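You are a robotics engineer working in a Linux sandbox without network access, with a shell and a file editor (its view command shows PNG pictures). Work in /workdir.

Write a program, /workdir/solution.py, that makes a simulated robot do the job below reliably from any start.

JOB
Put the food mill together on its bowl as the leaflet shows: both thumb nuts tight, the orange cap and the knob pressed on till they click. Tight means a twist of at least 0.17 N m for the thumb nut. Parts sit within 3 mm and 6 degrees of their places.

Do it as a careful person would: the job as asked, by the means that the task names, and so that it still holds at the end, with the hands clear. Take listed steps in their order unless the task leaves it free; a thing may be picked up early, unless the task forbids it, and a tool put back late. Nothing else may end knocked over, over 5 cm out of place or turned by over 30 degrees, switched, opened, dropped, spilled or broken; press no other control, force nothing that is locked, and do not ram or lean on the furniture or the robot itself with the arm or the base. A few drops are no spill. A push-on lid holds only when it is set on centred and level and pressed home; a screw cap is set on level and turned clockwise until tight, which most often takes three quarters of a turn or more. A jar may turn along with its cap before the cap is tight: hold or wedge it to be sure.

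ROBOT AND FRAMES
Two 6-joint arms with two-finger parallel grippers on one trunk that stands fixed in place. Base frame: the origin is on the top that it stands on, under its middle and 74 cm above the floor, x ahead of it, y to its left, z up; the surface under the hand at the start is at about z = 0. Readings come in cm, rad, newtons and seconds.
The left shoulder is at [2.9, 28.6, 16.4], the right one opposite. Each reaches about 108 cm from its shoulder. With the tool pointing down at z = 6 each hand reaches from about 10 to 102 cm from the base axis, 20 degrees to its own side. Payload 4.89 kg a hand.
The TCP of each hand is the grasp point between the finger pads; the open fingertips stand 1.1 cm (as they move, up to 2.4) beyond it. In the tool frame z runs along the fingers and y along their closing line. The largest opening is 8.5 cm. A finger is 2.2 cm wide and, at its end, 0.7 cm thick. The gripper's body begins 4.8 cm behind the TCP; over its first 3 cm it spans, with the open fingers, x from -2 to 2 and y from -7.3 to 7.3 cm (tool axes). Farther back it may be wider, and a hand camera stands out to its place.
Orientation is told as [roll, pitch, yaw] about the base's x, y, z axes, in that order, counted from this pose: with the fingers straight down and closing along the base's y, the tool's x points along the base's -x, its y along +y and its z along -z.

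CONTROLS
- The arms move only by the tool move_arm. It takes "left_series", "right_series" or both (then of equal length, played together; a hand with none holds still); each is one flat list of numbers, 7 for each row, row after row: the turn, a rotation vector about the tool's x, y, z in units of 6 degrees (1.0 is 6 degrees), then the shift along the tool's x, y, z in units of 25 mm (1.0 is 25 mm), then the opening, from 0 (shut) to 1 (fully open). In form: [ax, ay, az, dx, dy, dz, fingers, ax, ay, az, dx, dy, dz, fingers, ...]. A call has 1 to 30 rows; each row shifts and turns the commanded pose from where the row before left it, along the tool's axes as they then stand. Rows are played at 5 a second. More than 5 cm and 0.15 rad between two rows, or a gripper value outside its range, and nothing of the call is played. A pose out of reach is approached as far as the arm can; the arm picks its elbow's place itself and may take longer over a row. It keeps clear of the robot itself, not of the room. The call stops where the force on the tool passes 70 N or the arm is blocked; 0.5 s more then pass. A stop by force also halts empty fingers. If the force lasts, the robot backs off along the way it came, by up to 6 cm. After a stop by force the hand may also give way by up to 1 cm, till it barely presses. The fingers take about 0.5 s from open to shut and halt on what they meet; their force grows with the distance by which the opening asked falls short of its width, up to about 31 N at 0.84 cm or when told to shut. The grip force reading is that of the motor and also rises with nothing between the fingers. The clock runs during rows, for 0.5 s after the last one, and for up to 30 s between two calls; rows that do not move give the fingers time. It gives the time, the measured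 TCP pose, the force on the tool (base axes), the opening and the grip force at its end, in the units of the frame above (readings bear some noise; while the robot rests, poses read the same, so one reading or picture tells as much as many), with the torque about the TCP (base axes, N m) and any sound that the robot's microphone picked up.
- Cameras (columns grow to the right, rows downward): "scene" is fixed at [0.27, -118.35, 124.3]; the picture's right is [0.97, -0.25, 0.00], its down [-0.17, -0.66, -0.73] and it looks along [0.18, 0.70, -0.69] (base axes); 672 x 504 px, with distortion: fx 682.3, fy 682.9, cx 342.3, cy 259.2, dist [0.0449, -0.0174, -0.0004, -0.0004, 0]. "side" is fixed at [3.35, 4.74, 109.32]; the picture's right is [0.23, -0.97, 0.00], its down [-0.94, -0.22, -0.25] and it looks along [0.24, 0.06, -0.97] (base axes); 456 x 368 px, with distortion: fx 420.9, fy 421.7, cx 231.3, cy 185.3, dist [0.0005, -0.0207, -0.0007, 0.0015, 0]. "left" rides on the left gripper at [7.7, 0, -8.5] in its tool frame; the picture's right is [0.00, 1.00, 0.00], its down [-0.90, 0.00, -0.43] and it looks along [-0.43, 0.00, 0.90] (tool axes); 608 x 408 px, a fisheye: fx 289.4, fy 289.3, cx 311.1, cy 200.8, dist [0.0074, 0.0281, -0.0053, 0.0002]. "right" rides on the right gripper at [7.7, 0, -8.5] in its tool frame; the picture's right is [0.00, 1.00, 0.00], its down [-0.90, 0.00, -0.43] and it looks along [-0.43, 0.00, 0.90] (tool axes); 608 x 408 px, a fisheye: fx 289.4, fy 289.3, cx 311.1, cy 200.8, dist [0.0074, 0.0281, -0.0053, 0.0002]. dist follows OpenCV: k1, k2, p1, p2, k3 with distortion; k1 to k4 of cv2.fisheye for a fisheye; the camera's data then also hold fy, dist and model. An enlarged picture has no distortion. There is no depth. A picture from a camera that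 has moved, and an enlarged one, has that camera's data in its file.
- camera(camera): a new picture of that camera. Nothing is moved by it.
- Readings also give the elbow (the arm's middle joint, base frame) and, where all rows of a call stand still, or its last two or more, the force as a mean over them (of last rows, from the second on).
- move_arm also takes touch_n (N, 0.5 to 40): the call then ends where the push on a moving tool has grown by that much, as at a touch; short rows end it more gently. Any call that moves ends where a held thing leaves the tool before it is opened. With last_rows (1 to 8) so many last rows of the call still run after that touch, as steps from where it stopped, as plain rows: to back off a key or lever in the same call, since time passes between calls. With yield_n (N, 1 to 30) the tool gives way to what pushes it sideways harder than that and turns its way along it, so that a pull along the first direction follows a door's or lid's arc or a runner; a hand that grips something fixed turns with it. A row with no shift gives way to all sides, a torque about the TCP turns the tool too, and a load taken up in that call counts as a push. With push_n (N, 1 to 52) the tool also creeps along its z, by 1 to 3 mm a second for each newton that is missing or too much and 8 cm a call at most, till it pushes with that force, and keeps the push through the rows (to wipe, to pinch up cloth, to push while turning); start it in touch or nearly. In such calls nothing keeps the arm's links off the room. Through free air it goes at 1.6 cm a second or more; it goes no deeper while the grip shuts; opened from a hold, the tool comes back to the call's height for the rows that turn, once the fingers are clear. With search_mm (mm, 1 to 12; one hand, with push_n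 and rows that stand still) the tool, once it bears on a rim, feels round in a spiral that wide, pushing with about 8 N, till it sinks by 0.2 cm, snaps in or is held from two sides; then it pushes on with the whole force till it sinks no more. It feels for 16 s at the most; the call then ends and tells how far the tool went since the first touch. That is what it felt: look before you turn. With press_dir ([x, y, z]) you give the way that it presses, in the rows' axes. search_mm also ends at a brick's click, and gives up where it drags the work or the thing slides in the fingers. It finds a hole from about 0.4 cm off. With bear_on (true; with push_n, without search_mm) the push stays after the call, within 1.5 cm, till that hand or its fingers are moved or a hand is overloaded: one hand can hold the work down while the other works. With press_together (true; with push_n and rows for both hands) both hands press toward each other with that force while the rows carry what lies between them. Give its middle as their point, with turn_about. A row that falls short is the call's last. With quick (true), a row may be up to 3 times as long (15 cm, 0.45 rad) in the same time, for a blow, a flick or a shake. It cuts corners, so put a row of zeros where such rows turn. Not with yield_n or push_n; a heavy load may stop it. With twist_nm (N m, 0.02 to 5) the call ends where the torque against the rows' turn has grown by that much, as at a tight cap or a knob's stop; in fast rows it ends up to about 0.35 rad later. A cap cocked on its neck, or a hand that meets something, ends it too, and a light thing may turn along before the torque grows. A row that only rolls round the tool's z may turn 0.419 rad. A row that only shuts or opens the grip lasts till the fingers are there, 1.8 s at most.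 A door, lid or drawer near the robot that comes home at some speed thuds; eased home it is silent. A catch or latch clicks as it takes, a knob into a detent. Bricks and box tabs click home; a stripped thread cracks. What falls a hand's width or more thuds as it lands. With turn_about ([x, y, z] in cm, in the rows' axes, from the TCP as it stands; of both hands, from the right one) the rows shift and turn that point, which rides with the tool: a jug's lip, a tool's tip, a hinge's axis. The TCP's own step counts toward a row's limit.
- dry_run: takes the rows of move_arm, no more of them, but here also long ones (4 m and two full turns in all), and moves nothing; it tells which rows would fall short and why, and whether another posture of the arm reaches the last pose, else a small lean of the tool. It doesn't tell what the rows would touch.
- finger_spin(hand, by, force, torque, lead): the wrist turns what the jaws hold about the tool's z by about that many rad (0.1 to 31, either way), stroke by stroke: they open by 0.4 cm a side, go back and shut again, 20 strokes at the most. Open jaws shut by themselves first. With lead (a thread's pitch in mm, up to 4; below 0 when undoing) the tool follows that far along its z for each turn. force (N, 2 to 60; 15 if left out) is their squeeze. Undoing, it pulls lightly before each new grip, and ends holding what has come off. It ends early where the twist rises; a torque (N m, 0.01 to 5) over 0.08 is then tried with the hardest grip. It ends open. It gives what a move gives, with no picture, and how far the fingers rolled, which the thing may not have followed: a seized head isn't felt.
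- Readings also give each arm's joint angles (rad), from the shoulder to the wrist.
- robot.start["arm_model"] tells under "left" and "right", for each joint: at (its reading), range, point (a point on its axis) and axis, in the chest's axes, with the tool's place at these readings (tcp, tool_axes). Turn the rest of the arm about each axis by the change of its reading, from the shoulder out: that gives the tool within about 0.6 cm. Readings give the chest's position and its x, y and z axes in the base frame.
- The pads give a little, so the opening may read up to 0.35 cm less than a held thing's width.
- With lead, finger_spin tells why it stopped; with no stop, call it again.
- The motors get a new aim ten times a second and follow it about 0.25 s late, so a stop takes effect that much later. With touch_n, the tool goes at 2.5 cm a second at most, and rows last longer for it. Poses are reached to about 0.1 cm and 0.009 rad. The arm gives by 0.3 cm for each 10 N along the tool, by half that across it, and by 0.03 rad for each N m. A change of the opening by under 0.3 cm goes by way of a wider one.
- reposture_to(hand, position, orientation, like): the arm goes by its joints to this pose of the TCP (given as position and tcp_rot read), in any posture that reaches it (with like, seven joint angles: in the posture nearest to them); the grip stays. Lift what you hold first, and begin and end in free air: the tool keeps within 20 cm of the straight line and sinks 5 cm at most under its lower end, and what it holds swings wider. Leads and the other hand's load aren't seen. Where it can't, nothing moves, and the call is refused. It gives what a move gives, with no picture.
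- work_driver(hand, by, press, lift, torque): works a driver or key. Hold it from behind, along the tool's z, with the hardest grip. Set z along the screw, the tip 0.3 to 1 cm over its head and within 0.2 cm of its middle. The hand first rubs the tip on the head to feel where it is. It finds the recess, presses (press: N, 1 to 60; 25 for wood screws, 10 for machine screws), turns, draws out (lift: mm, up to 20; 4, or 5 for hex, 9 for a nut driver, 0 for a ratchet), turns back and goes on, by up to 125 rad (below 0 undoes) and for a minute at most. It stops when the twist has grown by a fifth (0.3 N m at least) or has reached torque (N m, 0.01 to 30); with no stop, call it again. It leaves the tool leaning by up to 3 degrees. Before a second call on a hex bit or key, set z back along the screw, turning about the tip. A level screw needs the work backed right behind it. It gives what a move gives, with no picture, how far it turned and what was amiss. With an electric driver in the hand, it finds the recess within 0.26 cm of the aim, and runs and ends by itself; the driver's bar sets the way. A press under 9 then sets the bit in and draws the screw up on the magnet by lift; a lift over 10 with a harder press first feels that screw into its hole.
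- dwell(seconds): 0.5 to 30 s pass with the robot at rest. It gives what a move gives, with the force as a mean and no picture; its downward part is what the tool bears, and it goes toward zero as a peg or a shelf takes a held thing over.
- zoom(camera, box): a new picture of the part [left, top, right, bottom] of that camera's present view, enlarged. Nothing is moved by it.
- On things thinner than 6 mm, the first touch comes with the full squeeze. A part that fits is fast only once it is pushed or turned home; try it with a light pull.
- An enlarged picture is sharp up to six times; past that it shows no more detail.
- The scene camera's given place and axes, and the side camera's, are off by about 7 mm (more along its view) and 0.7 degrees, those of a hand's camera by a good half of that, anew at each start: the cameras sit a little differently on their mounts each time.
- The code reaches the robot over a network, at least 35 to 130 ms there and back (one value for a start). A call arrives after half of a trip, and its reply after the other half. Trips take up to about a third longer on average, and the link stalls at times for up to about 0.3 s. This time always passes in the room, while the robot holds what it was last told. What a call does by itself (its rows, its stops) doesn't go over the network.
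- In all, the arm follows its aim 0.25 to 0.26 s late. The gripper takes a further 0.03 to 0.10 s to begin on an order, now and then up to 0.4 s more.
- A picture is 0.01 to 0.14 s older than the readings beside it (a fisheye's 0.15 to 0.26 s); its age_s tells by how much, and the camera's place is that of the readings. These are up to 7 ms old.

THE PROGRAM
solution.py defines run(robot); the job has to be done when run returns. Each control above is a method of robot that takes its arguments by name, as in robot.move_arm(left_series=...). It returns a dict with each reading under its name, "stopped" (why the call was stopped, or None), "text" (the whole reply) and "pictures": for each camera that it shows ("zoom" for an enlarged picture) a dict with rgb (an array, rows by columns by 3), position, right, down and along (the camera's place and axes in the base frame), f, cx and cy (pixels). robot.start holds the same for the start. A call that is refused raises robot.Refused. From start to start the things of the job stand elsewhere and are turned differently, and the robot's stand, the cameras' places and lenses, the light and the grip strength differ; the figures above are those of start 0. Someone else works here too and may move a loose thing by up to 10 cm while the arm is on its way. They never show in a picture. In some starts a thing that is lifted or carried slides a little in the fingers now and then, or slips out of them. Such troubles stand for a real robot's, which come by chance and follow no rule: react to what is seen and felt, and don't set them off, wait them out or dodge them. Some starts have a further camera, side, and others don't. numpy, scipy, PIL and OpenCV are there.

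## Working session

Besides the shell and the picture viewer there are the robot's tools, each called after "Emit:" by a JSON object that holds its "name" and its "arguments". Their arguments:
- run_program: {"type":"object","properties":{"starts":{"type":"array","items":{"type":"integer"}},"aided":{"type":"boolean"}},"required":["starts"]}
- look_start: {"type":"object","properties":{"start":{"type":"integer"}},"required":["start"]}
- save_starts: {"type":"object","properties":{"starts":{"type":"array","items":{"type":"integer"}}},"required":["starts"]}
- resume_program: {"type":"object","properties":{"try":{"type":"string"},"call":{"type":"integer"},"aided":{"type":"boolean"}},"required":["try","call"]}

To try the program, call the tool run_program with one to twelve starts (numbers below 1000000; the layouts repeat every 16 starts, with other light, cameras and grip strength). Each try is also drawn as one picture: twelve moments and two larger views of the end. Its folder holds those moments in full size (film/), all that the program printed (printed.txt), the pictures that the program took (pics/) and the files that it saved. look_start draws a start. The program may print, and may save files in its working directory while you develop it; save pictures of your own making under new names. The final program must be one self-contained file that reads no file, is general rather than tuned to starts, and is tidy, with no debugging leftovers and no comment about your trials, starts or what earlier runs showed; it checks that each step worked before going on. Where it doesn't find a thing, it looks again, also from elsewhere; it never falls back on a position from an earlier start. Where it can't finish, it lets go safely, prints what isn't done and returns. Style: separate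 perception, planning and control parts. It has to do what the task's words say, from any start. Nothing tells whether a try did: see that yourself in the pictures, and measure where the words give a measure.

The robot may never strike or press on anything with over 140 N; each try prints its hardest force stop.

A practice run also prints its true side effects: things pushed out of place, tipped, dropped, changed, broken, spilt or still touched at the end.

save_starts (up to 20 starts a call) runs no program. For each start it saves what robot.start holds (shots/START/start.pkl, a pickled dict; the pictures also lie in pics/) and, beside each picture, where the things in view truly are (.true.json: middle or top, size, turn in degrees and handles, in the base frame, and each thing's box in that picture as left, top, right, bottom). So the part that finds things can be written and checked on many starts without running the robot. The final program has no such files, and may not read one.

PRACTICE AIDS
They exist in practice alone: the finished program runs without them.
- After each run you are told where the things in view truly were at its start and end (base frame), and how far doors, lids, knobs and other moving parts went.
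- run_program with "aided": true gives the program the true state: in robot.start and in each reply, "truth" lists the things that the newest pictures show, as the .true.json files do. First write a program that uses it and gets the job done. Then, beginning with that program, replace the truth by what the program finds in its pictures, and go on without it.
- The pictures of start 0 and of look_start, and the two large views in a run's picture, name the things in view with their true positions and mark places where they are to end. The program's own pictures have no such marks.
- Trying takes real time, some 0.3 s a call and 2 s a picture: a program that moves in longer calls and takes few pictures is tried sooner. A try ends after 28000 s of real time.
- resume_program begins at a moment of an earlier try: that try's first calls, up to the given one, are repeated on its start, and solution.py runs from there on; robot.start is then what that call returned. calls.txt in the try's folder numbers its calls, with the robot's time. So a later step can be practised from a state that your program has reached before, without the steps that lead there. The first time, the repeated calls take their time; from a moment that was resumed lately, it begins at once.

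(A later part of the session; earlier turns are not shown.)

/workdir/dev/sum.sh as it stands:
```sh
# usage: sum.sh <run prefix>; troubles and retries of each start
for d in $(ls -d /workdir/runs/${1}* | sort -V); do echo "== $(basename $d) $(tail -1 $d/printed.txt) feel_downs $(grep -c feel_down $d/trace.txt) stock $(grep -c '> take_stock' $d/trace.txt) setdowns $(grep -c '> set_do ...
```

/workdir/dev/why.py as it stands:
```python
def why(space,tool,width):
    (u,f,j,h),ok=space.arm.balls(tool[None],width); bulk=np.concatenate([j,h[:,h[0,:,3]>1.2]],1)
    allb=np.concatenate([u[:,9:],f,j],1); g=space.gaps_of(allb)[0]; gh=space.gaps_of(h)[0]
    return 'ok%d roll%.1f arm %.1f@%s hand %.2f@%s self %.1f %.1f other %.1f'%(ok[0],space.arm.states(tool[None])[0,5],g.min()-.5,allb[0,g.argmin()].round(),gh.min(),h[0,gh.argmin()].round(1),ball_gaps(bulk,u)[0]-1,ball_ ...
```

Emit:
{"name": "run_program", "arguments": {"starts": [60,61,62,63,51,55,56,49,57,58,52,48], "aided": true}}

```text
start 60: the program ran to its end; ended at 1419 s after 715 calls; force stops 0; side effects: none; picture: runs/032_start60/film.png
truly, at the start (base frame, cm): puree bowl middle [37.6, 16.6, 3.5], turned -93.0 degrees; mill hopper middle [34.0, 49.1, 4.6], turned -91.0 degrees; sieve disc middle [34.2, 32.6, 1.7], turned -91.0 degrees; mill paddle middle [21.8, 13.1, 4.7], turned 81.0 degrees; spacer sleeve middle [38.9, -8.6, 2.2], turned 148.0 degrees; bridge bar middle [34.6, -13.9, 1.6], turned -89.0 degrees; mill crank middle [17.5, -20.7, 1.2], turned 19.0 degrees; thumb nut middle [25.9, 20.6, 0.8], turned 1.0 degrees; thumb nut middle [34.0, 6.9, 0.8], turned -90.0 degrees; shaft cap middle [35.6, -35.7, 0.8], turned 70.0 degrees; crank knob middle [46.0, 1.3,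 1.7], turned 145.0 degrees; crank tray middle [37.6, -13.8, 1.2], turned -89.0 degrees; hopper tray middle [38.3, 41.3, 0.6], turned -91.0 degrees; food mill leaflet middle [61.8, 11.5, 13.3], turned -87.0 degrees
truly, at the end (base frame, cm): puree bowl middle [37.8, 16.8, 3.5], turned -94.0 degrees; mill hopper middle [37.8, 13.3, 9.4], turned -1.0 degrees; sieve disc middle [37.7, 16.8, 6.9], turned -124.0 degrees; mill paddle middle [36.6, 16.9, 10.6], turned -4.0 degrees; spacer sleeve middle [37.8, 16.8, 10.4], turned 158.0 degrees; bridge bar middle [37.9, 16.9, 12.5], turned -1.0 degrees; mill crank middle [40.3, 16.6, 14.1], turned -4.0 degrees; thumb nut middle [30.1, 16.9, 13.6], turned -56.0 degrees; thumb nut middle [45.5, 16.6, 13.6], turned -82.0 degrees; shaft cap middle [37.9, 16.8, 15.2], turned 126.0 degrees; crank knob middle [42.6, 16.5, 15.6], turned 112.0 degrees; hopper tray middle [38.3, 41.3, 0.6], turned -91.0 degrees; folded yellow baby t-shirt middle [27.0, -60.5, 3.0], turned -89.0 degrees; folded yellow baby t-shirt middle [27.8, -60.2, 1.0], turned -91.0 degrees; crank tray middle [37.6, -13.8, 1.2], turned -89.0 degrees; yellow baby t-shirt middle [6.2, -62.8, 3.1]
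The mill is assembled.
calls 716 pics 172 cpu 159 wall 3610 MB 351

start 61: the program ran to its end; ended at 1125 s after 544 calls; force stops 0; side effects: none; picture: runs/032_start61/film.png
truly, at the start (base frame, cm): puree bowl middle [19.4, 8.3, 3.5], turned 69.0 degrees; mill hopper middle [28.7, 41.8, 4.6], turned -178.0 degrees; sieve disc middle [29.4, 25.1, 1.7], turned -86.0 degrees; mill paddle middle [37.5, -11.3, 5.1], turned -90.0 degrees; spacer sleeve middle [21.3, -2.6, 1.8], turned -7.0 degrees; bridge bar middle [30.0, -18.0, 1.6], turned -90.0 degrees; mill crank middle [51.4, -18.9, 1.2], turned 170.0 degrees; thumb nut middle [16.9, -20.1, 0.8], turned -159.0 degrees; thumb nut middle [36.2, 3.9, 0.8], turned -129.0 degrees; shaft cap middle [24.6, -27.6, 1.2], turned 65.0 degrees; crank knob middle [17.2, -7.6, 1.7], turned 126.0 degrees; food mill leaflet middle [58.1, 6.7, 13.3], turned -89.0 degrees; crank tray middle [33.0, -18.0, 1.2], turned -90.0 degrees; hopper tray middle [32.8, 34.2, 0.6], turned -86.0 degrees
truly, at the end (base frame, cm): puree bowl middle [19.3, 8.4, 3.5], turned 69.0 degrees; mill hopper middle [18.7, 5.0, 9.4], turned -9.0 degrees; sieve disc middle [19.1, 8.4, 6.9], turned -111.0 degrees; mill paddle middle [18.1, 8.6, 10.6], turned -10.0 degrees; spacer sleeve middle [19.3, 8.4, 10.4], turned -15.0 degrees; bridge bar middle [19.3, 8.3, 12.5], turned -10.0 degrees; mill crank middle [21.7, 8.0, 14.1], turned -10.0 degrees; thumb nut middle [11.7, 9.6, 13.6], turned -90.0 degrees; thumb nut middle [26.8, 7.1, 13.6], turned -134.0 degrees; shaft cap middle [19.3, 8.4, 15.2], turned 86.0 degrees; crank knob middle [24.0, 7.6, 15.5], turned 148.0 degrees; hopper tray middle [32.8, 34.2,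 0.6], turned -86.0 degrees; crank tray middle [33.0, -18.0, 1.2], turned -90.0 degrees; folded yellow baby t-shirt middle [22.0, -65.5, 3.0], turned -89.0 degrees; folded yellow baby t-shirt middle [22.8, -65.2, 1.0], turned -91.0 degrees
The mill is assembled.
calls 545 pics 150 cpu 107 wall 3039 MB 351

start 62: the program ran to its end; ended at 1137 s after 540 calls; force stops 0; side effects: none; picture: runs/032_start62/film.png
truly, at the start (base frame, cm): puree bowl middle [30.7, -4.4, 3.5], turned -88.0 degrees; mill hopper middle [38.2, 27.5, 4.6], turned -88.0 degrees; sieve disc middle [35.1, 13.4, 1.7], turned -88.0 degrees; mill paddle middle [59.9, -34.5, 4.7], turned -83.0 degrees; spacer sleeve middle [48.8, -1.5, 1.8], turned -10.0 degrees; bridge bar middle [35.0, -28.0, 1.6], turned -90.0 degrees; mill crank middle [17.1, -4.8, 1.2], turned 87.0 degrees; thumb nut middle [45.4, -10.5, 0.8], turned -166.0 degrees; thumb nut middle [22.3, -14.8, 0.8], turned 71.0 degrees; shaft cap middle [43.3, -2.9, 0.8], turned 22.0 degrees; crank knob middle [39.8, -21.0, 2.1], turned -7.0 degrees; food mill leaflet middle [62.6, -3.5, 13.3], turned -91.0 degrees; crank tray middle [38.0, -28.0, 1.2], turned -90.0 degrees; hopper tray middle [38.8, 22.3, 0.6], turned -88.0 degrees
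truly, at the end (base frame, cm): puree bowl middle [30.9, -4.3, 3.5], turned -87.0 degrees; mill hopper middle [31.1, -0.9, 9.4], turned 180.0 degrees; sieve disc middle [31.0, -4.3, 6.9], turned -74.0 degrees; mill paddle middle [32.2, -4.5, 10.6], turned 172.0 degrees; spacer sleeve middle [31.0, -4.3, 10.4], turned -32.0 degrees; bridge bar middle [31.0, -4.3, 12.5], turned 179.0 degrees; mill crank middle [28.7, -4.0, 14.1], turned 172.0 degrees; thumb nut middle [23.4, -4.3, 13.6], turned -177.0 degrees; thumb nut middle [38.8, -4.3, 13.6], turned 73.0 degrees; shaft cap middle [31.1, -4.3, 15.1], turned -36.0 degrees; crank knob middle [26.4, -3.7, 15.7], turned 23.0 degrees; crank tray middle [38.0, -28.0, 1.2], turned -90.0 degrees; hopper tray middle [38.8, 22.3, 0.6], turned -88.0 degrees
The mill is assembled.
calls 541 pics 154 cpu 142 wall 3054 MB 351

start 63: the program ran to its end; ended at 1943 s after 969 calls; force stops 0; side effects: none; picture: runs/032_start63/film.png
truly, at the start (base frame, cm): puree bowl middle [23.4, 4.7, 3.5], turned -6.0 degrees; mill hopper middle [38.3, 46.1, 4.6], turned 104.0 degrees; sieve disc middle [34.6, 28.0, 1.7], turned -88.0 degrees; mill paddle middle [45.4, -12.2, 5.1], turned -177.0 degrees; spacer sleeve middle [36.2, -34.7, 1.8], turned -14.0 degrees; bridge bar middle [35.0, -18.0, 1.6], turned -90.0 degrees; mill crank middle [41.1, 12.0, 1.2], turned 160.0 degrees; thumb nut middle [29.3, 15.5, 0.8], turned 4.0 degrees; thumb nut middle [22.0, -22.2, 0.8], turned -30.0 degrees; shaft cap middle [43.7, 1.7, 0.8], turned -75.0 degrees; crank knob middle [39.5, -1.9, 1.7], turned -179.0 degrees; food mill leaflet middle [61.8, 4.4, 13.3], turned -91.0 degrees; crank tray middle [38.0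, -18.0, 1.2], turned -90.0 degrees; hopper tray middle [38.3, 36.9, 0.6], turned -88.0 degrees
truly, at the end (base frame, cm): puree bowl middle [23.4, 4.7, 3.5], turned -6.0 degrees; mill hopper middle [24.1, 8.0, 9.4], turned 169.0 degrees; sieve disc middle [23.3, 4.5, 6.9], turned -128.0 degrees; mill paddle middle [24.4, 4.3, 10.6], turned 170.0 degrees; spacer sleeve middle [23.3, 4.5, 10.4], turned 49.0 degrees; bridge bar middle [23.4, 4.6, 12.5], turned 169.0 degrees; mill crank middle [40.4, 10.2, 1.0], turned 135.0 degrees; thumb nut middle [15.9, 6.1, 13.6], turned -70.0 degrees; thumb nut middle [31.0, 3.2, 13.6], turned -51.0 degrees; shaft cap middle [43.7, 1.7, 0.8], turned -75.0 degrees; crank knob middle [39.5, -1.9, 1.7], turned -179.0 degrees; hopper tray middle [38.3, 36.9, 0.6], turned -88.0 degrees; crank tray middle [38.0, -18.0, 1.2], turned -90.0 degrees; folded yellow baby t-shirt middle [27.0, -65.5, 3.0], turned -89.0 degrees; folded yellow baby t-shirt middle [27.8, -65.2, 1.0], turned -91.0 degrees
Not done: crank, orange cap, knob.
calls 970 pics 298 cpu 225 wall 4137 MB 351

start 51: the program ran to its end; ended at 1033 s after 489 calls; force stops 0; side effects: none; picture: runs/032_start51/film.png
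truly, at the start (base frame, cm): puree bowl middle [27.5, 8.0, 3.5], turned -18.0 degrees; mill hopper middle [38.4, 44.4, 4.6], turned -95.0 degrees; sieve disc middle [33.5, 30.8, 1.7], turned -95.0 degrees; mill paddle middle [42.8, 7.5, 4.7], turned -51.0 degrees; spacer sleeve middle [43.9, -26.8, 2.2], turned -76.0 degrees; bridge bar middle [35.0, -18.0, 1.6], turned -90.0 degrees; mill crank middle [50.0, -20.0, 1.7], turned 5.0 degrees; thumb nut middle [12.7, -12.9, 0.8], turned -19.0 degrees; thumb nut middle [40.0, -9.3, 1.2], turned -119.0 degrees; shaft cap middle [47.3, -34.7, 0.8], turned -160.0 degrees; crank knob middle [22.7, -14.6, 1.7], turned -10.0 degrees; food mill leaflet middle [62.5, 7.4, 13.3], turned -91.0 degrees; crank tray middle [38.0, -18.0, 1.2], turned -90.0 degrees; hopper tray middle [38.3, 39.2, 0.6], turned -95.0 degrees
truly, at the end (base frame, cm): puree bowl middle [27.7, 8.1, 3.5], turned -19.0 degrees; mill hopper middle [28.8, 11.1, 9.4], turned 159.0 degrees; sieve disc middle [27.6, 7.8, 6.9], turned -132.0 degrees; mill paddle middle [28.6, 7.4, 10.6], turned 159.0 degrees; spacer sleeve middle [27.6, 7.8, 10.4], turned -22.0 degrees; bridge bar middle [27.5, 7.9, 12.5], turned 160.0 degrees; mill crank middle [25.3, 8.7, 14.1], turned 159.0 degrees; thumb nut middle [34.8, 5.2, 13.6], turned -65.0 degrees; thumb nut middle [20.4, 10.6, 13.6], turned -101.0 degrees; shaft cap middle [27.6, 7.8, 15.2], turned -90.0 degrees; crank knob middle [23.1, 9.6, 15.6], turned 15.0 degrees; hopper tray middle [38.3, 39.2, 0.6], turned -95.0 degrees; crank tray middle [38.0, -18.0, 1.2], turned -90.0 degrees; folded yellow baby t-shirt middle [27.0, -65.5, 3.0], turned -89.0 degrees; folded yellow baby t-shirt middle [27.8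, -65.2, 1.0], turned -91.0 degrees
The mill is assembled.
calls 490 pics 141 cpu 79 wall 2744 MB 351

start 55: the program ran to its end; ended at 1072 s after 543 calls; force stops 0; side effects: none; picture: runs/032_start55/film.png
truly, at the start (base frame, cm): puree bowl middle [27.0, 4.3, 3.5], turned -131.0 degrees; mill hopper middle [35.5, 42.7, 4.6], turned 154.0 degrees; sieve disc middle [33.8, 23.0, 1.7], turned -85.0 degrees; mill paddle middle [42.5, -16.3, 5.1], turned -90.0 degrees; spacer sleeve middle [51.9, -24.7, 1.8], turned 16.0 degrees; bridge bar middle [35.0, -23.0, 1.6], turned -90.0 degrees; mill crank middle [29.4, -40.4, 1.2], turned -32.0 degrees; thumb nut middle [19.7, -19.6, 0.8], turned 85.0 degrees; thumb nut middle [21.8, -9.4, 0.8], turned -140.0 degrees; shaft cap middle [23.5, -20.1, 0.8], turned -3.0 degrees; crank knob middle [40.1, -4.2, 1.7], turned 157.0 degrees; food mill leaflet middle [62.5, 2.1, 13.3], turned -91.0 degrees; crank tray middle [38.0, -23.0, 1.2], turned -90.0 degrees; hopper tray middle [37.0, 32.1, 0.6], turned -85.0 degrees
truly, at the end (base frame, cm): puree bowl middle [27.1, 4.2, 3.5], turned -131.0 degrees; mill hopper middle [27.1, 7.5, 9.4], turned -180.0 degrees; sieve disc middle [27.2, 4.0, 6.9], turned -115.0 degrees; mill paddle middle [28.4, 4.1, 10.6], turned 180.0 degrees; spacer sleeve middle [27.2, 4.0, 10.4], turned 59.0 degrees; bridge bar middle [27.2, 4.1, 12.5], turned -179.0 degrees; mill crank middle [24.8, 4.1, 14.1], turned 180.0 degrees; thumb nut middle [19.4, 4.0, 13.6], turned 103.0 degrees; thumb nut middle [34.8, 4.1, 13.6], turned 179.0 degrees; shaft cap middle [27.2, 4.1, 15.2], turned 11.0 degrees; crank knob middle [22.5, 4.1, 15.6], turned 158.0 degrees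; hopper tray middle [37.0, 32.1, 0.6], turned -85.0 degrees; crank tray middle [38.1, -23.0, 1.2], turned -90.0 degrees; folded yellow baby t-shirt middle [27.0, -70.5, 3.0], turned -89.0 degrees; folded yellow baby t-shirt middle [27.8, -70.2, 1.0], turned -91.0 degrees
The mill is assembled.
calls 544 pics 157 cpu 88 wall 2907 MB 351

start 56: the program ran to its end; ended at 1324 s after 601 calls; force stops 0; side effects: none; picture: runs/032_start56/film.png
truly, at the start (base frame, cm): puree bowl middle [28.7, 13.7, 3.5], turned 146.0 degrees; mill hopper middle [33.3, 46.2, 4.6], turned -93.0 degrees; sieve disc middle [28.8, 32.5, 1.7], turned -93.0 degrees; mill paddle middle [41.7, -7.5, 5.1], turned 177.0 degrees; spacer sleeve middle [42.4, 6.4, 1.8], turned 47.0 degrees; bridge bar middle [30.0, -13.0, 1.6], turned -90.0 degrees; mill crank middle [16.7, -1.1, 1.2], turned -55.0 degrees; thumb nut middle [15.8, -13.1, 0.8], turned 127.0 degrees; thumb nut middle [45.3, -17.0, 0.8], turned -124.0 degrees; shaft cap middle [39.6, -19.7, 1.2], turned -58.0 degrees; crank knob middle [41.4, 14.5, 1.7], turned 135.0 degrees; hopper tray middle [33.4, 41.0, 0.6], turned -93.0 degrees; food mill leaflet middle [57.6, 10.9, 13.3], turned -90.0 degrees; crank tray middle [33.0, -13.0, 1.2], turned -90.0 degrees
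truly, at the end (base frame, cm): puree bowl middle [28.7, 13.8, 3.5], turned 146.0 degrees; mill hopper middle [28.2, 10.4, 9.4], turned -11.0 degrees; sieve disc middle [28.7, 13.8, 6.9], turned -134.0 degrees; mill paddle middle [27.7, 14.0, 10.7], turned -9.0 degrees; spacer sleeve middle [28.9, 13.8, 10.4], turned 38.0 degrees; bridge bar middle [28.9, 13.8, 12.5], turned -11.0 degrees; mill crank middle [31.3, 13.5, 14.1], turned -9.0 degrees; thumb nut middle [36.4, 12.3, 13.6], turned -124.0 degrees; thumb nut middle [21.3, 15.3, 13.6], turned -173.0 degrees; shaft cap middle [29.0, 13.8, 15.2], turned -22.0 degrees; crank knob middle [33.6, 13.1, 15.5], turned -90.0 degrees; hopper tray middle [33.4, 41.0, 0.6], turned -93.0 degrees; folded yellow baby t-shirt middle [22.0, -60.5, 3.0], turned -89.0 degrees; folded yellow baby t-shirt middle [22.8, -60.2, 1.0], turned -91.0 degrees; crank tray middle [33.0, -13.0, 1.2], turned -90.0 degrees
The mill is assembled.
calls 602 pics 161 cpu 201 wall 3446 MB 351

start 49: the program ran to its end; ended at 1080 s after 542 calls; force stops 0; side effects: none; picture: runs/032_start49/film.png
truly, at the start (base frame, cm): puree bowl middle [22.8, 7.1, 3.5], turned -18.0 degrees; mill hopper middle [37.1, 39.5, 4.6], turned -95.0 degrees; sieve disc middle [32.4, 25.9, 1.7], turned -95.0 degrees; mill paddle middle [46.0, -32.5, 5.1], turned 11.0 degrees; spacer sleeve middle [40.4, -24.1, 2.2], turned -68.0 degrees; bridge bar middle [35.0, -23.0, 1.6], turned -90.0 degrees; mill crank middle [42.7, 4.0, 1.2], turned 179.0 degrees; thumb nut middle [20.5, -24.6, 0.8], turned 101.0 degrees; thumb nut middle [22.8, -10.4, 0.8], turned 26.0 degrees; shaft cap middle [47.3, -9.4, 0.8], turned -148.0 degrees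; crank knob middle [19.5, -32.5, 1.7], turned -109.0 degrees; crank tray middle [38.0, -23.0, 1.2], turned -90.0 degrees; food mill leaflet middle [61.9, 1.5, 13.3], turned -92.0 degrees; hopper tray middle [37.1, 34.3, 0.6], turned -95.0 degrees
truly, at the end (base frame, cm): puree bowl middle [22.8, 7.0, 3.5], turned -17.0 degrees; mill hopper middle [24.0, 10.1, 9.4], turned 160.0 degrees; sieve disc middle [22.9, 6.8, 6.9], turned -145.0 degrees; mill paddle middle [23.9, 6.4, 10.7], turned 157.0 degrees; spacer sleeve middle [22.8, 6.9, 10.4], turned -16.0 degrees; bridge bar middle [22.7, 6.9, 12.5], turned 160.0 degrees; mill crank middle [20.5, 7.8, 14.1], turned 157.0 degrees; thumb nut middle [30.0, 4.2, 13.6], turned 100.0 degrees; thumb nut middle [15.6, 9.5, 13.6], turned 40.0 degrees; shaft cap middle [22.7, 6.9, 15.1], turned -126.0 degrees; crank knob middle [18.3, 8.7, 15.6], turned -84.0 degrees; hopper tray middle [37.1, 34.3, 0.6], turned -95.0 degrees; crank tray middle [38.0, -23.0, 1.2], turned -90.0 degrees; folded yellow baby t-shirt middle [27.0, -70.5, 3.0], turned -89.0 degrees; folded yellow baby t-shirt middle [27.8, -70.2, 1.0], turned -91.0 degrees
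The mill is assembled.
calls 543 pics 144 cpu 83 wall 2901 MB 351

start 57: the program ran to its end; ended at 1264 s after 586 calls; force stops 0; side effects: none; picture: runs/032_start57/film.png
truly, at the start (base frame, cm): puree bowl middle [26.2, 9.6, 3.5], turned -165.0 degrees; mill hopper middle [26.6, 39.1, 4.6], turned -90.0 degrees; sieve disc middle [23.1, 25.1, 1.7], turned -90.0 degrees; mill paddle middle [14.4, -16.4, 4.8], turned 166.0 degrees; spacer sleeve middle [27.5, -2.2, 1.8], turned 0.0 degrees; bridge bar middle [25.0, -18.0, 1.6], turned -90.0 degrees; mill crank middle [28.1, -35.4, 1.2], turned -173.0 degrees; thumb nut middle [33.7, -18.2, 1.2], turned 24.0 degrees; thumb nut middle [16.5, -1.7, 0.8], turned 58.0 degrees; shaft cap middle [34.3, -23.9, 1.2], turned 54.0 degrees; crank knob middle [15.3, -28.1, 1.7], turned 169.0 degrees; food mill leaflet middle [52.4, 3.1, 13.3], turned -88.0 degrees; crank tray middle [28.0, -18.0, 1.2], turned -90.0 degrees; hopper tray middle [27.0, 33.9, 0.6], turned -90.0 degrees
truly, at the end (base frame, cm): puree bowl middle [26.3, 9.7, 3.5], turned -165.0 degrees; mill hopper middle [27.7, 6.7, 9.4], turned 25.0 degrees; sieve disc middle [26.2, 9.8, 6.9], turned -109.0 degrees; mill paddle middle [25.2, 9.4, 10.6], turned 22.0 degrees; spacer sleeve middle [26.2, 9.9, 10.4], turned 8.0 degrees; bridge bar middle [26.3, 9.8, 12.5], turned 25.0 degrees; mill crank middle [28.5, 10.7, 14.1], turned 22.0 degrees; thumb nut middle [19.3, 6.5, 13.6], turned 29.0 degrees; thumb nut middle [33.2, 13.1, 13.6], turned 82.0 degrees; shaft cap middle [26.3, 9.8, 15.1], turned 76.0 degrees; crank knob middle [30.7, 11.6, 15.6], turned 58.0 degrees; hopper tray middle [27.0, 33.9, 0.6],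 turned -90.0 degrees; crank tray middle [28.0, -18.0, 1.2], turned -90.0 degrees; folded yellow baby t-shirt middle [17.0, -65.5, 3.0], turned -89.0 degrees; folded yellow baby t-shirt middle [17.8, -65.2, 1.0], turned -91.0 degrees
The mill is assembled.
calls 587 pics 157 cpu 120 wall 3286 MB 351

start 58: the program ran to its end; ended at 1178 s after 579 calls; force stops 0; side effects: none; picture: runs/032_start58/film.png
truly, at the start (base frame, cm): puree bowl middle [23.7, 8.4, 3.5], turned -129.0 degrees; mill hopper middle [38.3, 40.1, 4.6], turned -88.0 degrees; sieve disc middle [35.2, 26.0, 1.7], turned -88.0 degrees; mill paddle middle [45.7, 1.8, 4.7], turned -173.0 degrees; spacer sleeve middle [48.4, 12.2, 1.8], turned -37.0 degrees; bridge bar middle [35.0, -18.0, 1.6], turned -90.0 degrees; mill crank middle [19.0, -24.0, 1.2], turned -118.0 degrees; thumb nut middle [25.8, -14.8, 0.8], turned -19.0 degrees; thumb nut middle [24.5, -3.1, 0.8], turned -9.0 degrees; shaft cap middle [45.4, -8.4, 1.2], turned -38.0 degrees; crank knob middle [20.5, -30.5, 1.7], turned 175.0 degrees; food mill leaflet middle [62.9, 15.2, 13.3], turned -90.0 degrees; crank tray middle [38.0, -18.0, 1.2], turned -90.0 degrees; hopper tray middle [38.9, 35.0, 0.6], turned -88.0 degrees
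truly, at the end (base frame, cm): puree bowl middle [23.6, 8.5, 3.5], turned -131.0 degrees; mill hopper middle [24.7, 11.7, 9.4], turned 159.0 degrees; sieve disc middle [23.6, 8.5, 6.9], turned -125.0 degrees; mill paddle middle [24.6, 8.0, 10.6], turned 154.0 degrees; spacer sleeve middle [23.5, 8.6, 10.4], turned -63.0 degrees; bridge bar middle [23.5, 8.6, 12.5], turned 159.0 degrees; mill crank middle [21.4, 9.6, 14.1], turned 154.0 degrees; thumb nut middle [16.3, 11.3, 13.6], turned 25.0 degrees; thumb nut middle [30.6, 5.8, 13.6], turned 21.0 degrees; shaft cap middle [23.5, 8.6, 15.1], turned -63.0 degrees; crank knob middle [19.3, 10.6, 15.7], turned 169.0 degrees; hopper tray middle [38.9, 35.0, 0.6], turned -88.0 degrees; crank tray middle [38.0, -18.0, 1.2], turned -90.0 degrees; folded yellow baby t-shirt middle [27.0, -65.5, 3.0], turned -89.0 degrees; folded yellow baby t-shirt middle [27.8, -65.2, 1.0], turned -91.0 degrees
The mill is assembled.
calls 580 pics 160 cpu 103 wall 3032 MB 351

start 52: the program ran to its end; ended at 1196 s after 567 calls; force stops 0; side effects: none; picture: runs/032_start52/film.png
truly, at the start (base frame, cm): puree bowl middle [22.7, 10.1, 3.5], turned -87.0 degrees; mill hopper middle [37.8, 48.0, 4.6], turned -98.0 degrees; sieve disc middle [32.2, 34.6, 1.7], turned -98.0 degrees; mill paddle middle [17.3, -4.8, 4.7], turned -131.0 degrees; spacer sleeve middle [57.9, -13.0, 1.8], turned -19.0 degrees; bridge bar middle [35.0, -13.0, 1.6], turned -90.0 degrees; mill crank middle [21.5, -20.2, 1.2], turned 76.0 degrees; thumb nut middle [38.4, 18.6, 0.8], turned -91.0 degrees; thumb nut middle [28.6, 22.4, 0.8], turned 151.0 degrees; shaft cap middle [32.7, 8.8, 0.8], turned -154.0 degrees; crank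 knob middle [44.4, 10.3, 1.7], turned 40.0 degrees; crank tray middle [38.0, -13.0, 1.2], turned -90.0 degrees; hopper tray middle [37.4, 42.8, 0.6], turned -98.0 degrees; food mill leaflet middle [62.7, 14.0, 13.3], turned -88.0 degrees
truly, at the end (base frame, cm): puree bowl middle [22.6, 10.1, 3.5], turned -87.0 degrees; mill hopper middle [23.2, 6.8, 9.4], turned 11.0 degrees; sieve disc middle [22.4, 10.2, 6.9], turned -146.0 degrees; mill paddle middle [21.3, 9.9, 10.6], turned 14.0 degrees; spacer sleeve middle [22.4, 10.2, 10.4], turned -6.0 degrees; bridge bar middle [22.5, 10.2, 12.5], turned 12.0 degrees; mill crank middle [24.7, 10.7, 14.1], turned 14.0 degrees; thumb nut middle [30.1, 11.7, 13.6], turned -140.0 degrees; thumb nut middle [15.0, 8.6, 13.6], turned 154.0 degrees; shaft cap middle [22.4, 10.2, 15.1], turned 160.0 degrees; crank knob middle [27.0, 11.3, 15.7], turned 37.0 degrees; hopper tray middle [37.4, 42.8, 0.6], turned -98.0 degrees; folded yellow baby t-shirt middle [27.0, -60.5, 3.0], turned -89.0 degrees; folded yellow baby t-shirt middle [27.8, -60.2, 1.0], turned -91.0 degrees; crank tray middle [38.0, -13.0, 1.2], turned -90.0 degrees; yellow baby t-shirt middle [6.2, -62.8, 3.1]
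The mill is assembled.
calls 568 pics 156 cpu 146 wall 3185 MB 351

start 48: the program ran to its end; ended at 3049 s after 831 calls; force stops 0; side effects: none; picture: runs/032_start48/film.png
truly, at the start (base frame, cm): puree bowl middle [27.5, 8.9, 3.5], turned 100.0 degrees; mill hopper middle [42.8, 44.4, 4.6], turned 131.0 degrees; sieve disc middle [35.6, 24.8, 1.7], turned -90.0 degrees; mill paddle middle [12.3, -10.9, 4.7], turned 161.0 degrees; spacer sleeve middle [25.8, -35.4, 1.8], turned -9.0 degrees; bridge bar middle [35.0, -18.0, 1.6], turned -90.0 degrees; mill crank middle [42.7, 1.8, 1.2], turned -59.0 degrees; thumb nut middle [50.6, -18.3, 0.8], turned 64.0 degrees; thumb nut middle [44.4, 12.8, 0.8], turned -160.0 degrees; shaft cap middle [30.6, -34.2, 0.8], turned 89.0 degrees; crank knob middle [26.9, -2.2, 1.7], turned 168.0 degrees; crank tray middle [38.0, -18.0, 1.2], turned -90.0 degrees; hopper tray middle [39.6, 33.7, 0.6], turned -90.0 degrees; food mill leaflet middle [62.5, 7.4, 13.3], turned -91.0 degrees
truly, at the end (base frame, cm): puree bowl middle [27.5, 8.9, 3.5], turned 99.0 degrees; mill hopper middle [28.0, 12.3, 9.4], turned 171.0 degrees; sieve disc middle [27.5, 8.7, 6.9], turned -129.0 degrees; mill paddle middle [28.7, 8.6, 10.6], turned 172.0 degrees; spacer sleeve middle [27.5, 8.7, 10.4], turned 116.0 degrees; bridge bar middle [27.5, 8.8, 12.5], turned 171.0 degrees; mill crank middle [42.7, 1.8, 1.2], turned -59.0 degrees; thumb nut middle [35.1, 7.6, 13.6], turned 60.0 degrees; thumb nut middle [19.8, 10.1, 13.6], turned -176.0 degrees; shaft cap middle [30.6, -34.2, 0.8], turned 89.0 degrees; crank knob middle [28.5, -0.9, 1.7], turned 177.0 degrees; hopper tray middle [39.6, 33.7,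 0.6], turned -90.0 degrees; crank tray middle [38.0, -18.0, 1.2], turned -90.0 degrees; folded yellow baby t-shirt middle [27.0, -65.5, 3.0], turned -89.0 degrees; folded yellow baby t-shirt middle [27.8, -65.2, 1.0], turned -91.0 degrees
Not done: thumb nut, crank, orange cap, knob.
calls 832 pics 225 cpu 217 wall 6920 MB 351
```

```bash
cd /workdir; N=12 W=170 bash dev/sum.sh 032
```

```text
== 032_start48 calls 832 pics 225 cpu 217 wall 6920 MB 351 feel_downs 15 stock 8 setdowns 2 left 170 
#177 t330 PRINT sleeve: the sleeve is no longer where it was
#400 t808 PRINT thumb nut: the thumb nut slipped out of the fingers
#519 t1256 PRINT thumb nut: it does not get tight
#580 t1622 PRINT thumb nut: it does not get tight
#641 t1968 PRINT thumb nut: it does not get tight
#702 t2322 PRINT thumb nut: it does not get tight
#764 t2681 PRINT thumb nut: it does not get tight
#825 t3034 PRINT thumb nut: it does not get tight
#825 t3034 PRINT Stopped: gave up on the thumb nut.
#831 t3050 PRINT Not done: thumb nut, crank, orange cap, knob.
== 032_start49 calls 543 pics 144 cpu 83 wall 2901 MB 351 feel_downs 18 stock 1 setdowns 1 left 160 
#542 t1080 PRINT The mill is assembled.
== 032_start51 calls 490 pics 141 cpu 79 wall 2744 MB 351 feel_downs 11 stock 1 setdowns 0 left 160 
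#489 t1033 PRINT The mill is assembled.
== 032_start52 calls 568 pics 156 cpu 146 wall 3185 MB 351 feel_downs 14 stock 2 setdowns 1 right 10 
#180 t336 PRINT sleeve: the sleeve is no longer where it was
#567 t1196 PRINT The mill is assembled.
== 032_start55 calls 544 pics 157 cpu 88 wall 2907 MB 351 feel_downs 13 stock 2 setdowns 0 left 180 
#268 t404 PRINT thumb nut: the thumb nut is no longer where it was
#543 t1072 PRINT The mill is assembled.
== 032_start56 calls 602 pics 161 cpu 201 wall 3446 MB 351 feel_downs 19 stock 2 setdowns 2 right 0 right -10 
#82 t188 PRINT hopper: it cannot be made out in the fingers
#601 t1324 PRINT The mill is assembled.
== 032_start57 calls 587 pics 157 cpu 120 wall 3286 MB 351 feel_downs 16 stock 1 setdowns 3 right 20 
#586 t1264 PRINT The mill is assembled.
== 032_start58 calls 580 pics 160 cpu 103 wall 3032 MB 351 feel_downs 17 stock 2 setdowns 1 left 160 
#351 t700 PRINT thumb nut: the thumb nut is no longer where it was
#579 t1178 PRINT The mill is assembled.
== 032_start60 calls 716 pics 172 cpu 159 wall 3610 MB 351 feel_downs 34 stock 2 setdowns 4 right 0 
#520 t1137 PRINT crank: it does not go down to its seat
#715 t1419 PRINT The mill is assembled.
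== 032_start61 calls 545 pics 150 cpu 107 wall 3039 MB 351 feel_downs 14 stock 1 setdowns 2 right -10 
#544 t1125 PRINT The mill is assembled.
== 032_start62 calls 541 pics 154 cpu 142 wall 3054 MB 351 feel_downs 12 stock 2 setdowns 0 left 180 
#106 t213 PRINT sieve disc: the sieve disc is no longer where it was
#540 t1137 PRINT The mill is assembled.
== 032_start63 calls 970 pics 298 cpu 225 wall 4137 MB 351 feel_downs 11 stock 7 setdowns 2 left 170 
#415 t990 PRINT crank: the crank slipped out of the fingers
#507 t1144 PRINT crank: the crank is not on the mill
#599 t1297 PRINT crank: the crank is not on the mill
#691 t1451 PRINT crank: the crank is not on the mill
#784 t1616 PRINT crank: the crank is not on the mill
#876 t1781 PRINT crank: the crank is not on the mill
#968 t1936 PRINT crank: the crank is not on the mill
#968 t1936 PRINT Stopped: gave up on the crank.
#969 t1943 PRINT Not done: crank, orange cap, knob.
```

```bash
cd /workdir; cut -c1-260 /tmp/r1.txt | grep -v '^  $' | grep -v "slow route [4-9]$" | head -90
```

```text
== 100/1 calls 545 pics 147 rows 2092 cpu 75 left 180
== 101/1 calls 522 pics 146 rows 1939 cpu 44 left 160
== 102/1 calls 552 pics 147 rows 2323 cpu 285 right 20
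  slow route 11
  slow route 10
  slow route 10
== 103/1 calls 595 pics 170 rows 2226 cpu 136 left 170
  view: [ 14. -36.   1.] [ 5.98 41.99 16.39] ['bring', 'take', 'locate'] ['[26.966 36.991 29.976] lean(0.0 0.0) yaw 180.0', '[27.000 -36.989 29.962] lean(0.0 0.0) yaw 180.0']
  P: thumb nut: there is no room to look from
  P: thumb nut: it cannot be gripped
== 104/1 calls 542 pics 146 rows 2108 cpu 62 left 275
  route: there is no room for the arm where it is to go ['put_on', 'make_way', 'park'] ok1 roll-1.2 arm 0.9@[ 1. 10. 33.  5.] hand 2.56@[19.8 14.5 13.   0.4] self 8.8 4.3 other 7.2 -> ok1 roll0.4 arm 2.5@[ 2. 25. 26.  5.] hand 3.00@[27.8 39.9 28.4  0.4] self 1
== 105/1 calls 584 pics 157 rows 2483 cpu 66 right 20
== 106/1 calls 495 pics 158 rows 1768 cpu 49 left 160
  view: [ 15. -37.   1.] [ 6.02 41.99 16.41] ['bring', 'take', 'locate'] ['[27.016 36.975 29.995] lean(0.0 0.0) yaw 180.0', '[27.006 -37.005 30.032] lean(0.0 0.0) yaw 180.0']
  P: thumb nut: there is no room to look from
  view: [ 15. -37.   1.] [ 6.02 41.99 16.41] ['bring', 'take', 'locate'] ['[26.993 36.914 29.980] lean(0.0 0.0) yaw 180.0', '[26.985 -36.933 29.966] lean(0.0 0.0) yaw 180.0']
  P: thumb nut: there is no room to look from
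  view: [ 15. -37.   1.] [ 6.02 41.99 16.41] ['bring', 'take', 'locate'] ['[27.024 36.929 29.993] lean(0.0 0.0) yaw 180.0', '[26.934 -36.994 30.010] lean(0.0 0.0) yaw 180.0']
  P: thumb nut: there is no room to look from
  view: [ 15. -37.   1.] [ 6.02 41.99 16.41] ['bring', 'take', 'locate'] ['[26.964 36.978 29.969] lean(0.0 0.0) yaw 180.0', '[27.015 -37.001 29.991] lean(0.0 0.0) yaw 180.0']
  P: thumb nut: there is no room to look from
  P: thumb nut: it cannot be gripped
  view: [ 15. -37.   1.] [ 6.02 41.99 16.41] ['bring', 'take', 'locate'] ['[27.001 36.989 29.982] lean(0.0 0.0) yaw 180.0', '[27.008 -37.056 29.982] lean(0.0 0.0) yaw 180.0']
  P: thumb nut: there is no room to look from
  view: [ 15. -37.   1.] [ 6.02 41.99 16.41] ['bring', 'take', 'locate'] ['[27.013 37.000 29.927] lean(0.0 0.0) yaw 180.0', '[26.972 -36.994 29.994] lean(0.0 0.0) yaw 180.0']
  P: thumb nut: there is no room to look from
  P: Stopped: gave up on the thumb nut.
  P: Not done: thumb nut, crank, orange cap, knob.
== 107/1 calls 520 pics 146 rows 1991 cpu 64 left 135
  slow route 10
  slow route 10
== 108/1 calls 543 pics 148 rows 2171 cpu 91 left 160
  HIT -0.5 ['run', 'get_bearings', 'line'] left ok1 roll-0.0 arm 2.5@[ 2. 28. 30.  5.] hand -0.50@[50.1 27.2 41.5  3.2] self 25.1 10.8 other 17.5
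  slow route 14
  slow route 35
== 109/1 calls 494 pics 158 rows 1937 cpu 66 right 32
  P: thumb nut: it cannot be gripped
  P: thumb nut: it cannot be gripped
  P: thumb nut: it cannot be gripped
  P: thumb nut: it cannot be gripped
  P: thumb nut: it cannot be gripped
  P: thumb nut: it cannot be gripped
  P: thumb nut: it cannot be gripped
  P: Stopped: gave up on the thumb nut.
  P: Not done: thumb nut, thumb nut, crank, orange cap, knob.
== 110/1 calls 1080 pics 269 rows 4595 cpu 952 right 45
  P: thumb nut: it cannot be gripped
  P: thumb nut: it cannot be gripped
  P: thumb nut: it cannot be gripped
  P: thumb nut: it cannot be gripped
  P: thumb nut: it cannot be gripped
  P: thumb nut: it cannot be gripped
  P: thumb nut: it cannot be gripped
  P: Stopped: gave up on the thumb nut.
  P: Not done: thumb nut, crank, orange cap, knob.
== 111/1 calls 524 pics 144 rows 2070 cpu 61 left 135
== 112/1 calls 574 pics 152 rows 2443 cpu 72 right 32
  HIT -0.5 ['hover', 'go', 'follow'] right ok1 roll-0.3 arm 2.5@[ -5. -32.  30.   5.] hand 3.00@[ 11.3 -31.7   7.6   0.4] self 2.9 5.0 other 33.4
== 113/1 calls 501 pics 142 rows 1856 cpu 45 left 135
== 114/1 calls 647 pics 194 rows 2329 cpu 43 left 180
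  view: [ 12. -37.   2.] [ 5.99 41.99 16.4 ] ['bring', 'take', 'locate'] ['[29.378 8.531 26.019] lean(12.6 12.6) yaw -135.0', '[27.007 -36.999 30.008] lean(0.0 0.0) yaw 180.0']
  P: knob: there is no room to look from
  view: [ 12. -37.   2.] [ 5.99 41.99 16.4 ] ['bring', 'take', 'locate'] ['[26.973 37.021 30.011] lean(0.0 0.0) yaw 180.0', '[27.088 -37.078 30.048] lean(0.0 0.0) yaw 180.0']
  P: knob: there is no room to look from
  view: [ 12. -37.   2.] [ 5.99 41.99 16.4 ] ['bring', 'take', 'locate'] ['[26.980 37.041 29.990] lean(0.0 0.0) yaw 180.0', '[26.976 -37.007 29.998] lean(0.0 0.0) yaw 180.0']
  P: knob: there is no room to look from
  view: [ 12. -37.   2.] [ 5.99 41.99 16.4 ] ['bring', 'take', 'locate'] ['[27.029 36.990 29.997] lean(0.0 0.0) yaw 180.0', '[27.015 -36.955 30.038] lean(0.0 0.0) yaw 180.0']
  P: knob: there is no room to look from
  view: [ 12. -37.   2.] [ 5.99 41.99 16.4 ] ['bring', 'take', 'locate'] ['[27.043 36.977 30.003] lean(0.0 0.0) yaw 180.0', '[27.000 -36.967 30.032] lean(0.0 0.0) yaw 180.0']
  P: knob: there is no room to look from
  view: [ 12. -37.   2.] [ 5.99 41.99 16.4 ] ['bring', 'take', 'locate'] ['[26.993 37.007 29.998] lean(0.0 0.0) yaw 180.0', '[27.026 -37.034 30.020] lean(0.0 0.0) yaw 180.0']
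  P: knob: there is no room to look from
  view: [ 12. -37.   2.] [ 5.99 41.99 16.4 ] ['bring', 'take', 'locate'] ['[27.017 37.003 30.049] lean(0.0 0.0) yaw 180.0', '[26.989 -37.020 30.029] lean(0.0 0.0) yaw 180.0']
  P: knob: there is no room to look from
  P: Not done: knob.
== 115/1 calls 499 pics 140 rows 1793 cpu 34 left 180
== 116/1 calls 573 pics 152 rows 2376 cpu 74 right 20
  HIT -0.3 ['set_down', 'go', 'follow'] right ok1 roll2.6 arm 2.5@[ -1. -28.  28.   5.] hand 3.00@[ 15.9 -37.7   8.1   0.4] self 1.2 7.2 other 26.3
== 117/1 calls 523 pics 143 rows 2000 cpu 59 left 180
== 118/1 calls 552 pics 149 rows 2217 cpu 69 right 10
== 119/1 calls 546 pics 149 rows 2050 cpu 60 left 170
== 120/1 calls 576 pics 153 rows 2330 cpu 83 right 0
== 121/1 calls 584 pics 156 rows 2458 cpu 88 right 0
== 122/1 calls 541 pics 150 rows 1939 cpu 52 left 180
== 123/1 calls 543 pics 150 rows 2107 cpu 80 left 160
== 124/1 calls 561 pics 153 rows 2073 cpu 84 left 170
  HIT -0.5 ['run', 'get_bearings', 'line'] left ok1 roll-0.0 arm 2.5@[ 2. 28. 30.  5.] hand -0.50@[50.1 27.2 41.5  3.2] self 25.1 10.8 other 17.5
== 125/1 calls 547 pics 147 rows 2232 cpu 73 left 170
== 126/1 calls 1079 pics 270 rows 4813 cpu 999 right 45
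```

```bash
cd /workdir; ls; ls dev; ps aux | grep -E "sim.py|python" | head; wc -l src/*.py; cat /tmp/r1.txt | tail -40
```

```text
dev
pics
runs
shots
solution.py
src
src_bak_029
start0
v
an1.py
ba1.py
base.py
build.py
c1.py
c2.py
c3.py
calls.py
ctx.py
d1.py
d2.py
d3.py
d4.py
d5.py
d6.py
dry.py
e1.py
e2.py
e3.py
e4.py
e5.py
ed.py
f1.py
f2.py
f3.py
f4.py
fitdims.py
held.py
lib.py
loc.py
mk.py
mk0.py
mont.py
mounts.pkl
moves.py
par.sh
pics.py
plan1.py
plan2.py
pr.sh
q.py
rect.py
right0.npy
room.py
shots.py
sim.py
stats.pkl
stats.py
sum.sh
t.sh
t1.py
tr.sh
trace.py
traces.py
why.py
wrap.py
x1.py
x_dry.py
y1.py
y2.py
y3.py
y4.py
y5.py
y6.py
y7.py
y8.py
y9.py
z1.py
agent     6075  0.0  0.0   4324  2680 ?        S    05:00   0:00 grep -E sim.py|python
   198 src/s1_geom.py
   134 src/s1b_parts.py
   477 src/s2_see.py
   474 src/s3_plan.py
   160 src/s4_ctrl.py
   717 src/s5_job.py
  2160 total
  
== 117/1 calls 523 pics 143 rows 2000 cpu 59 left 180
  slow route 5
  
== 118/1 calls 552 pics 149 rows 2217 cpu 69 right 10
  
== 119/1 calls 546 pics 149 rows 2050 cpu 60 left 170
  
== 120/1 calls 576 pics 153 rows 2330 cpu 83 right 0
  slow route 5
  
== 121/1 calls 584 pics 156 rows 2458 cpu 88 right 0
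  slow route 4
  slow route 6
  
== 122/1 calls 541 pics 150 rows 1939 cpu 52 left 180
  
== 123/1 calls 543 pics 150 rows 2107 cpu 80 left 160
  
== 124/1 calls 561 pics 153 rows 2073 cpu 84 left 170
  HIT -0.5 ['run', 'get_bearings', 'line'] left ok1 roll-0.0 arm 2.5@[ 2. 28. 30.  5.] hand -0.50@[50.1 27.2 41.5  3.2] self 25.1 10.8 other 17.5
  slow route 4
  
== 125/1 calls 547 pics 147 rows 2232 cpu 73 left 170
  
== 126/1 calls 1079 pics 270 rows 4813 cpu 999 right 45
  P: thumb nut: it cannot be gripped
  P: thumb nut: it cannot be gripped
  P: thumb nut: it cannot be gripped
  P: thumb nut: it cannot be gripped
  P: thumb nut: it cannot be gripped
  P: thumb nut: it cannot be gripped
  P: thumb nut: it cannot be gripped
  P: Stopped: gave up on the thumb nut.
  P: Not done: thumb nut, crank, orange cap, knob.
  
== 127/1 calls 544 pics 149 rows 2162 cpu 79 left 135
  slow route 6
  slow route 5
  
```

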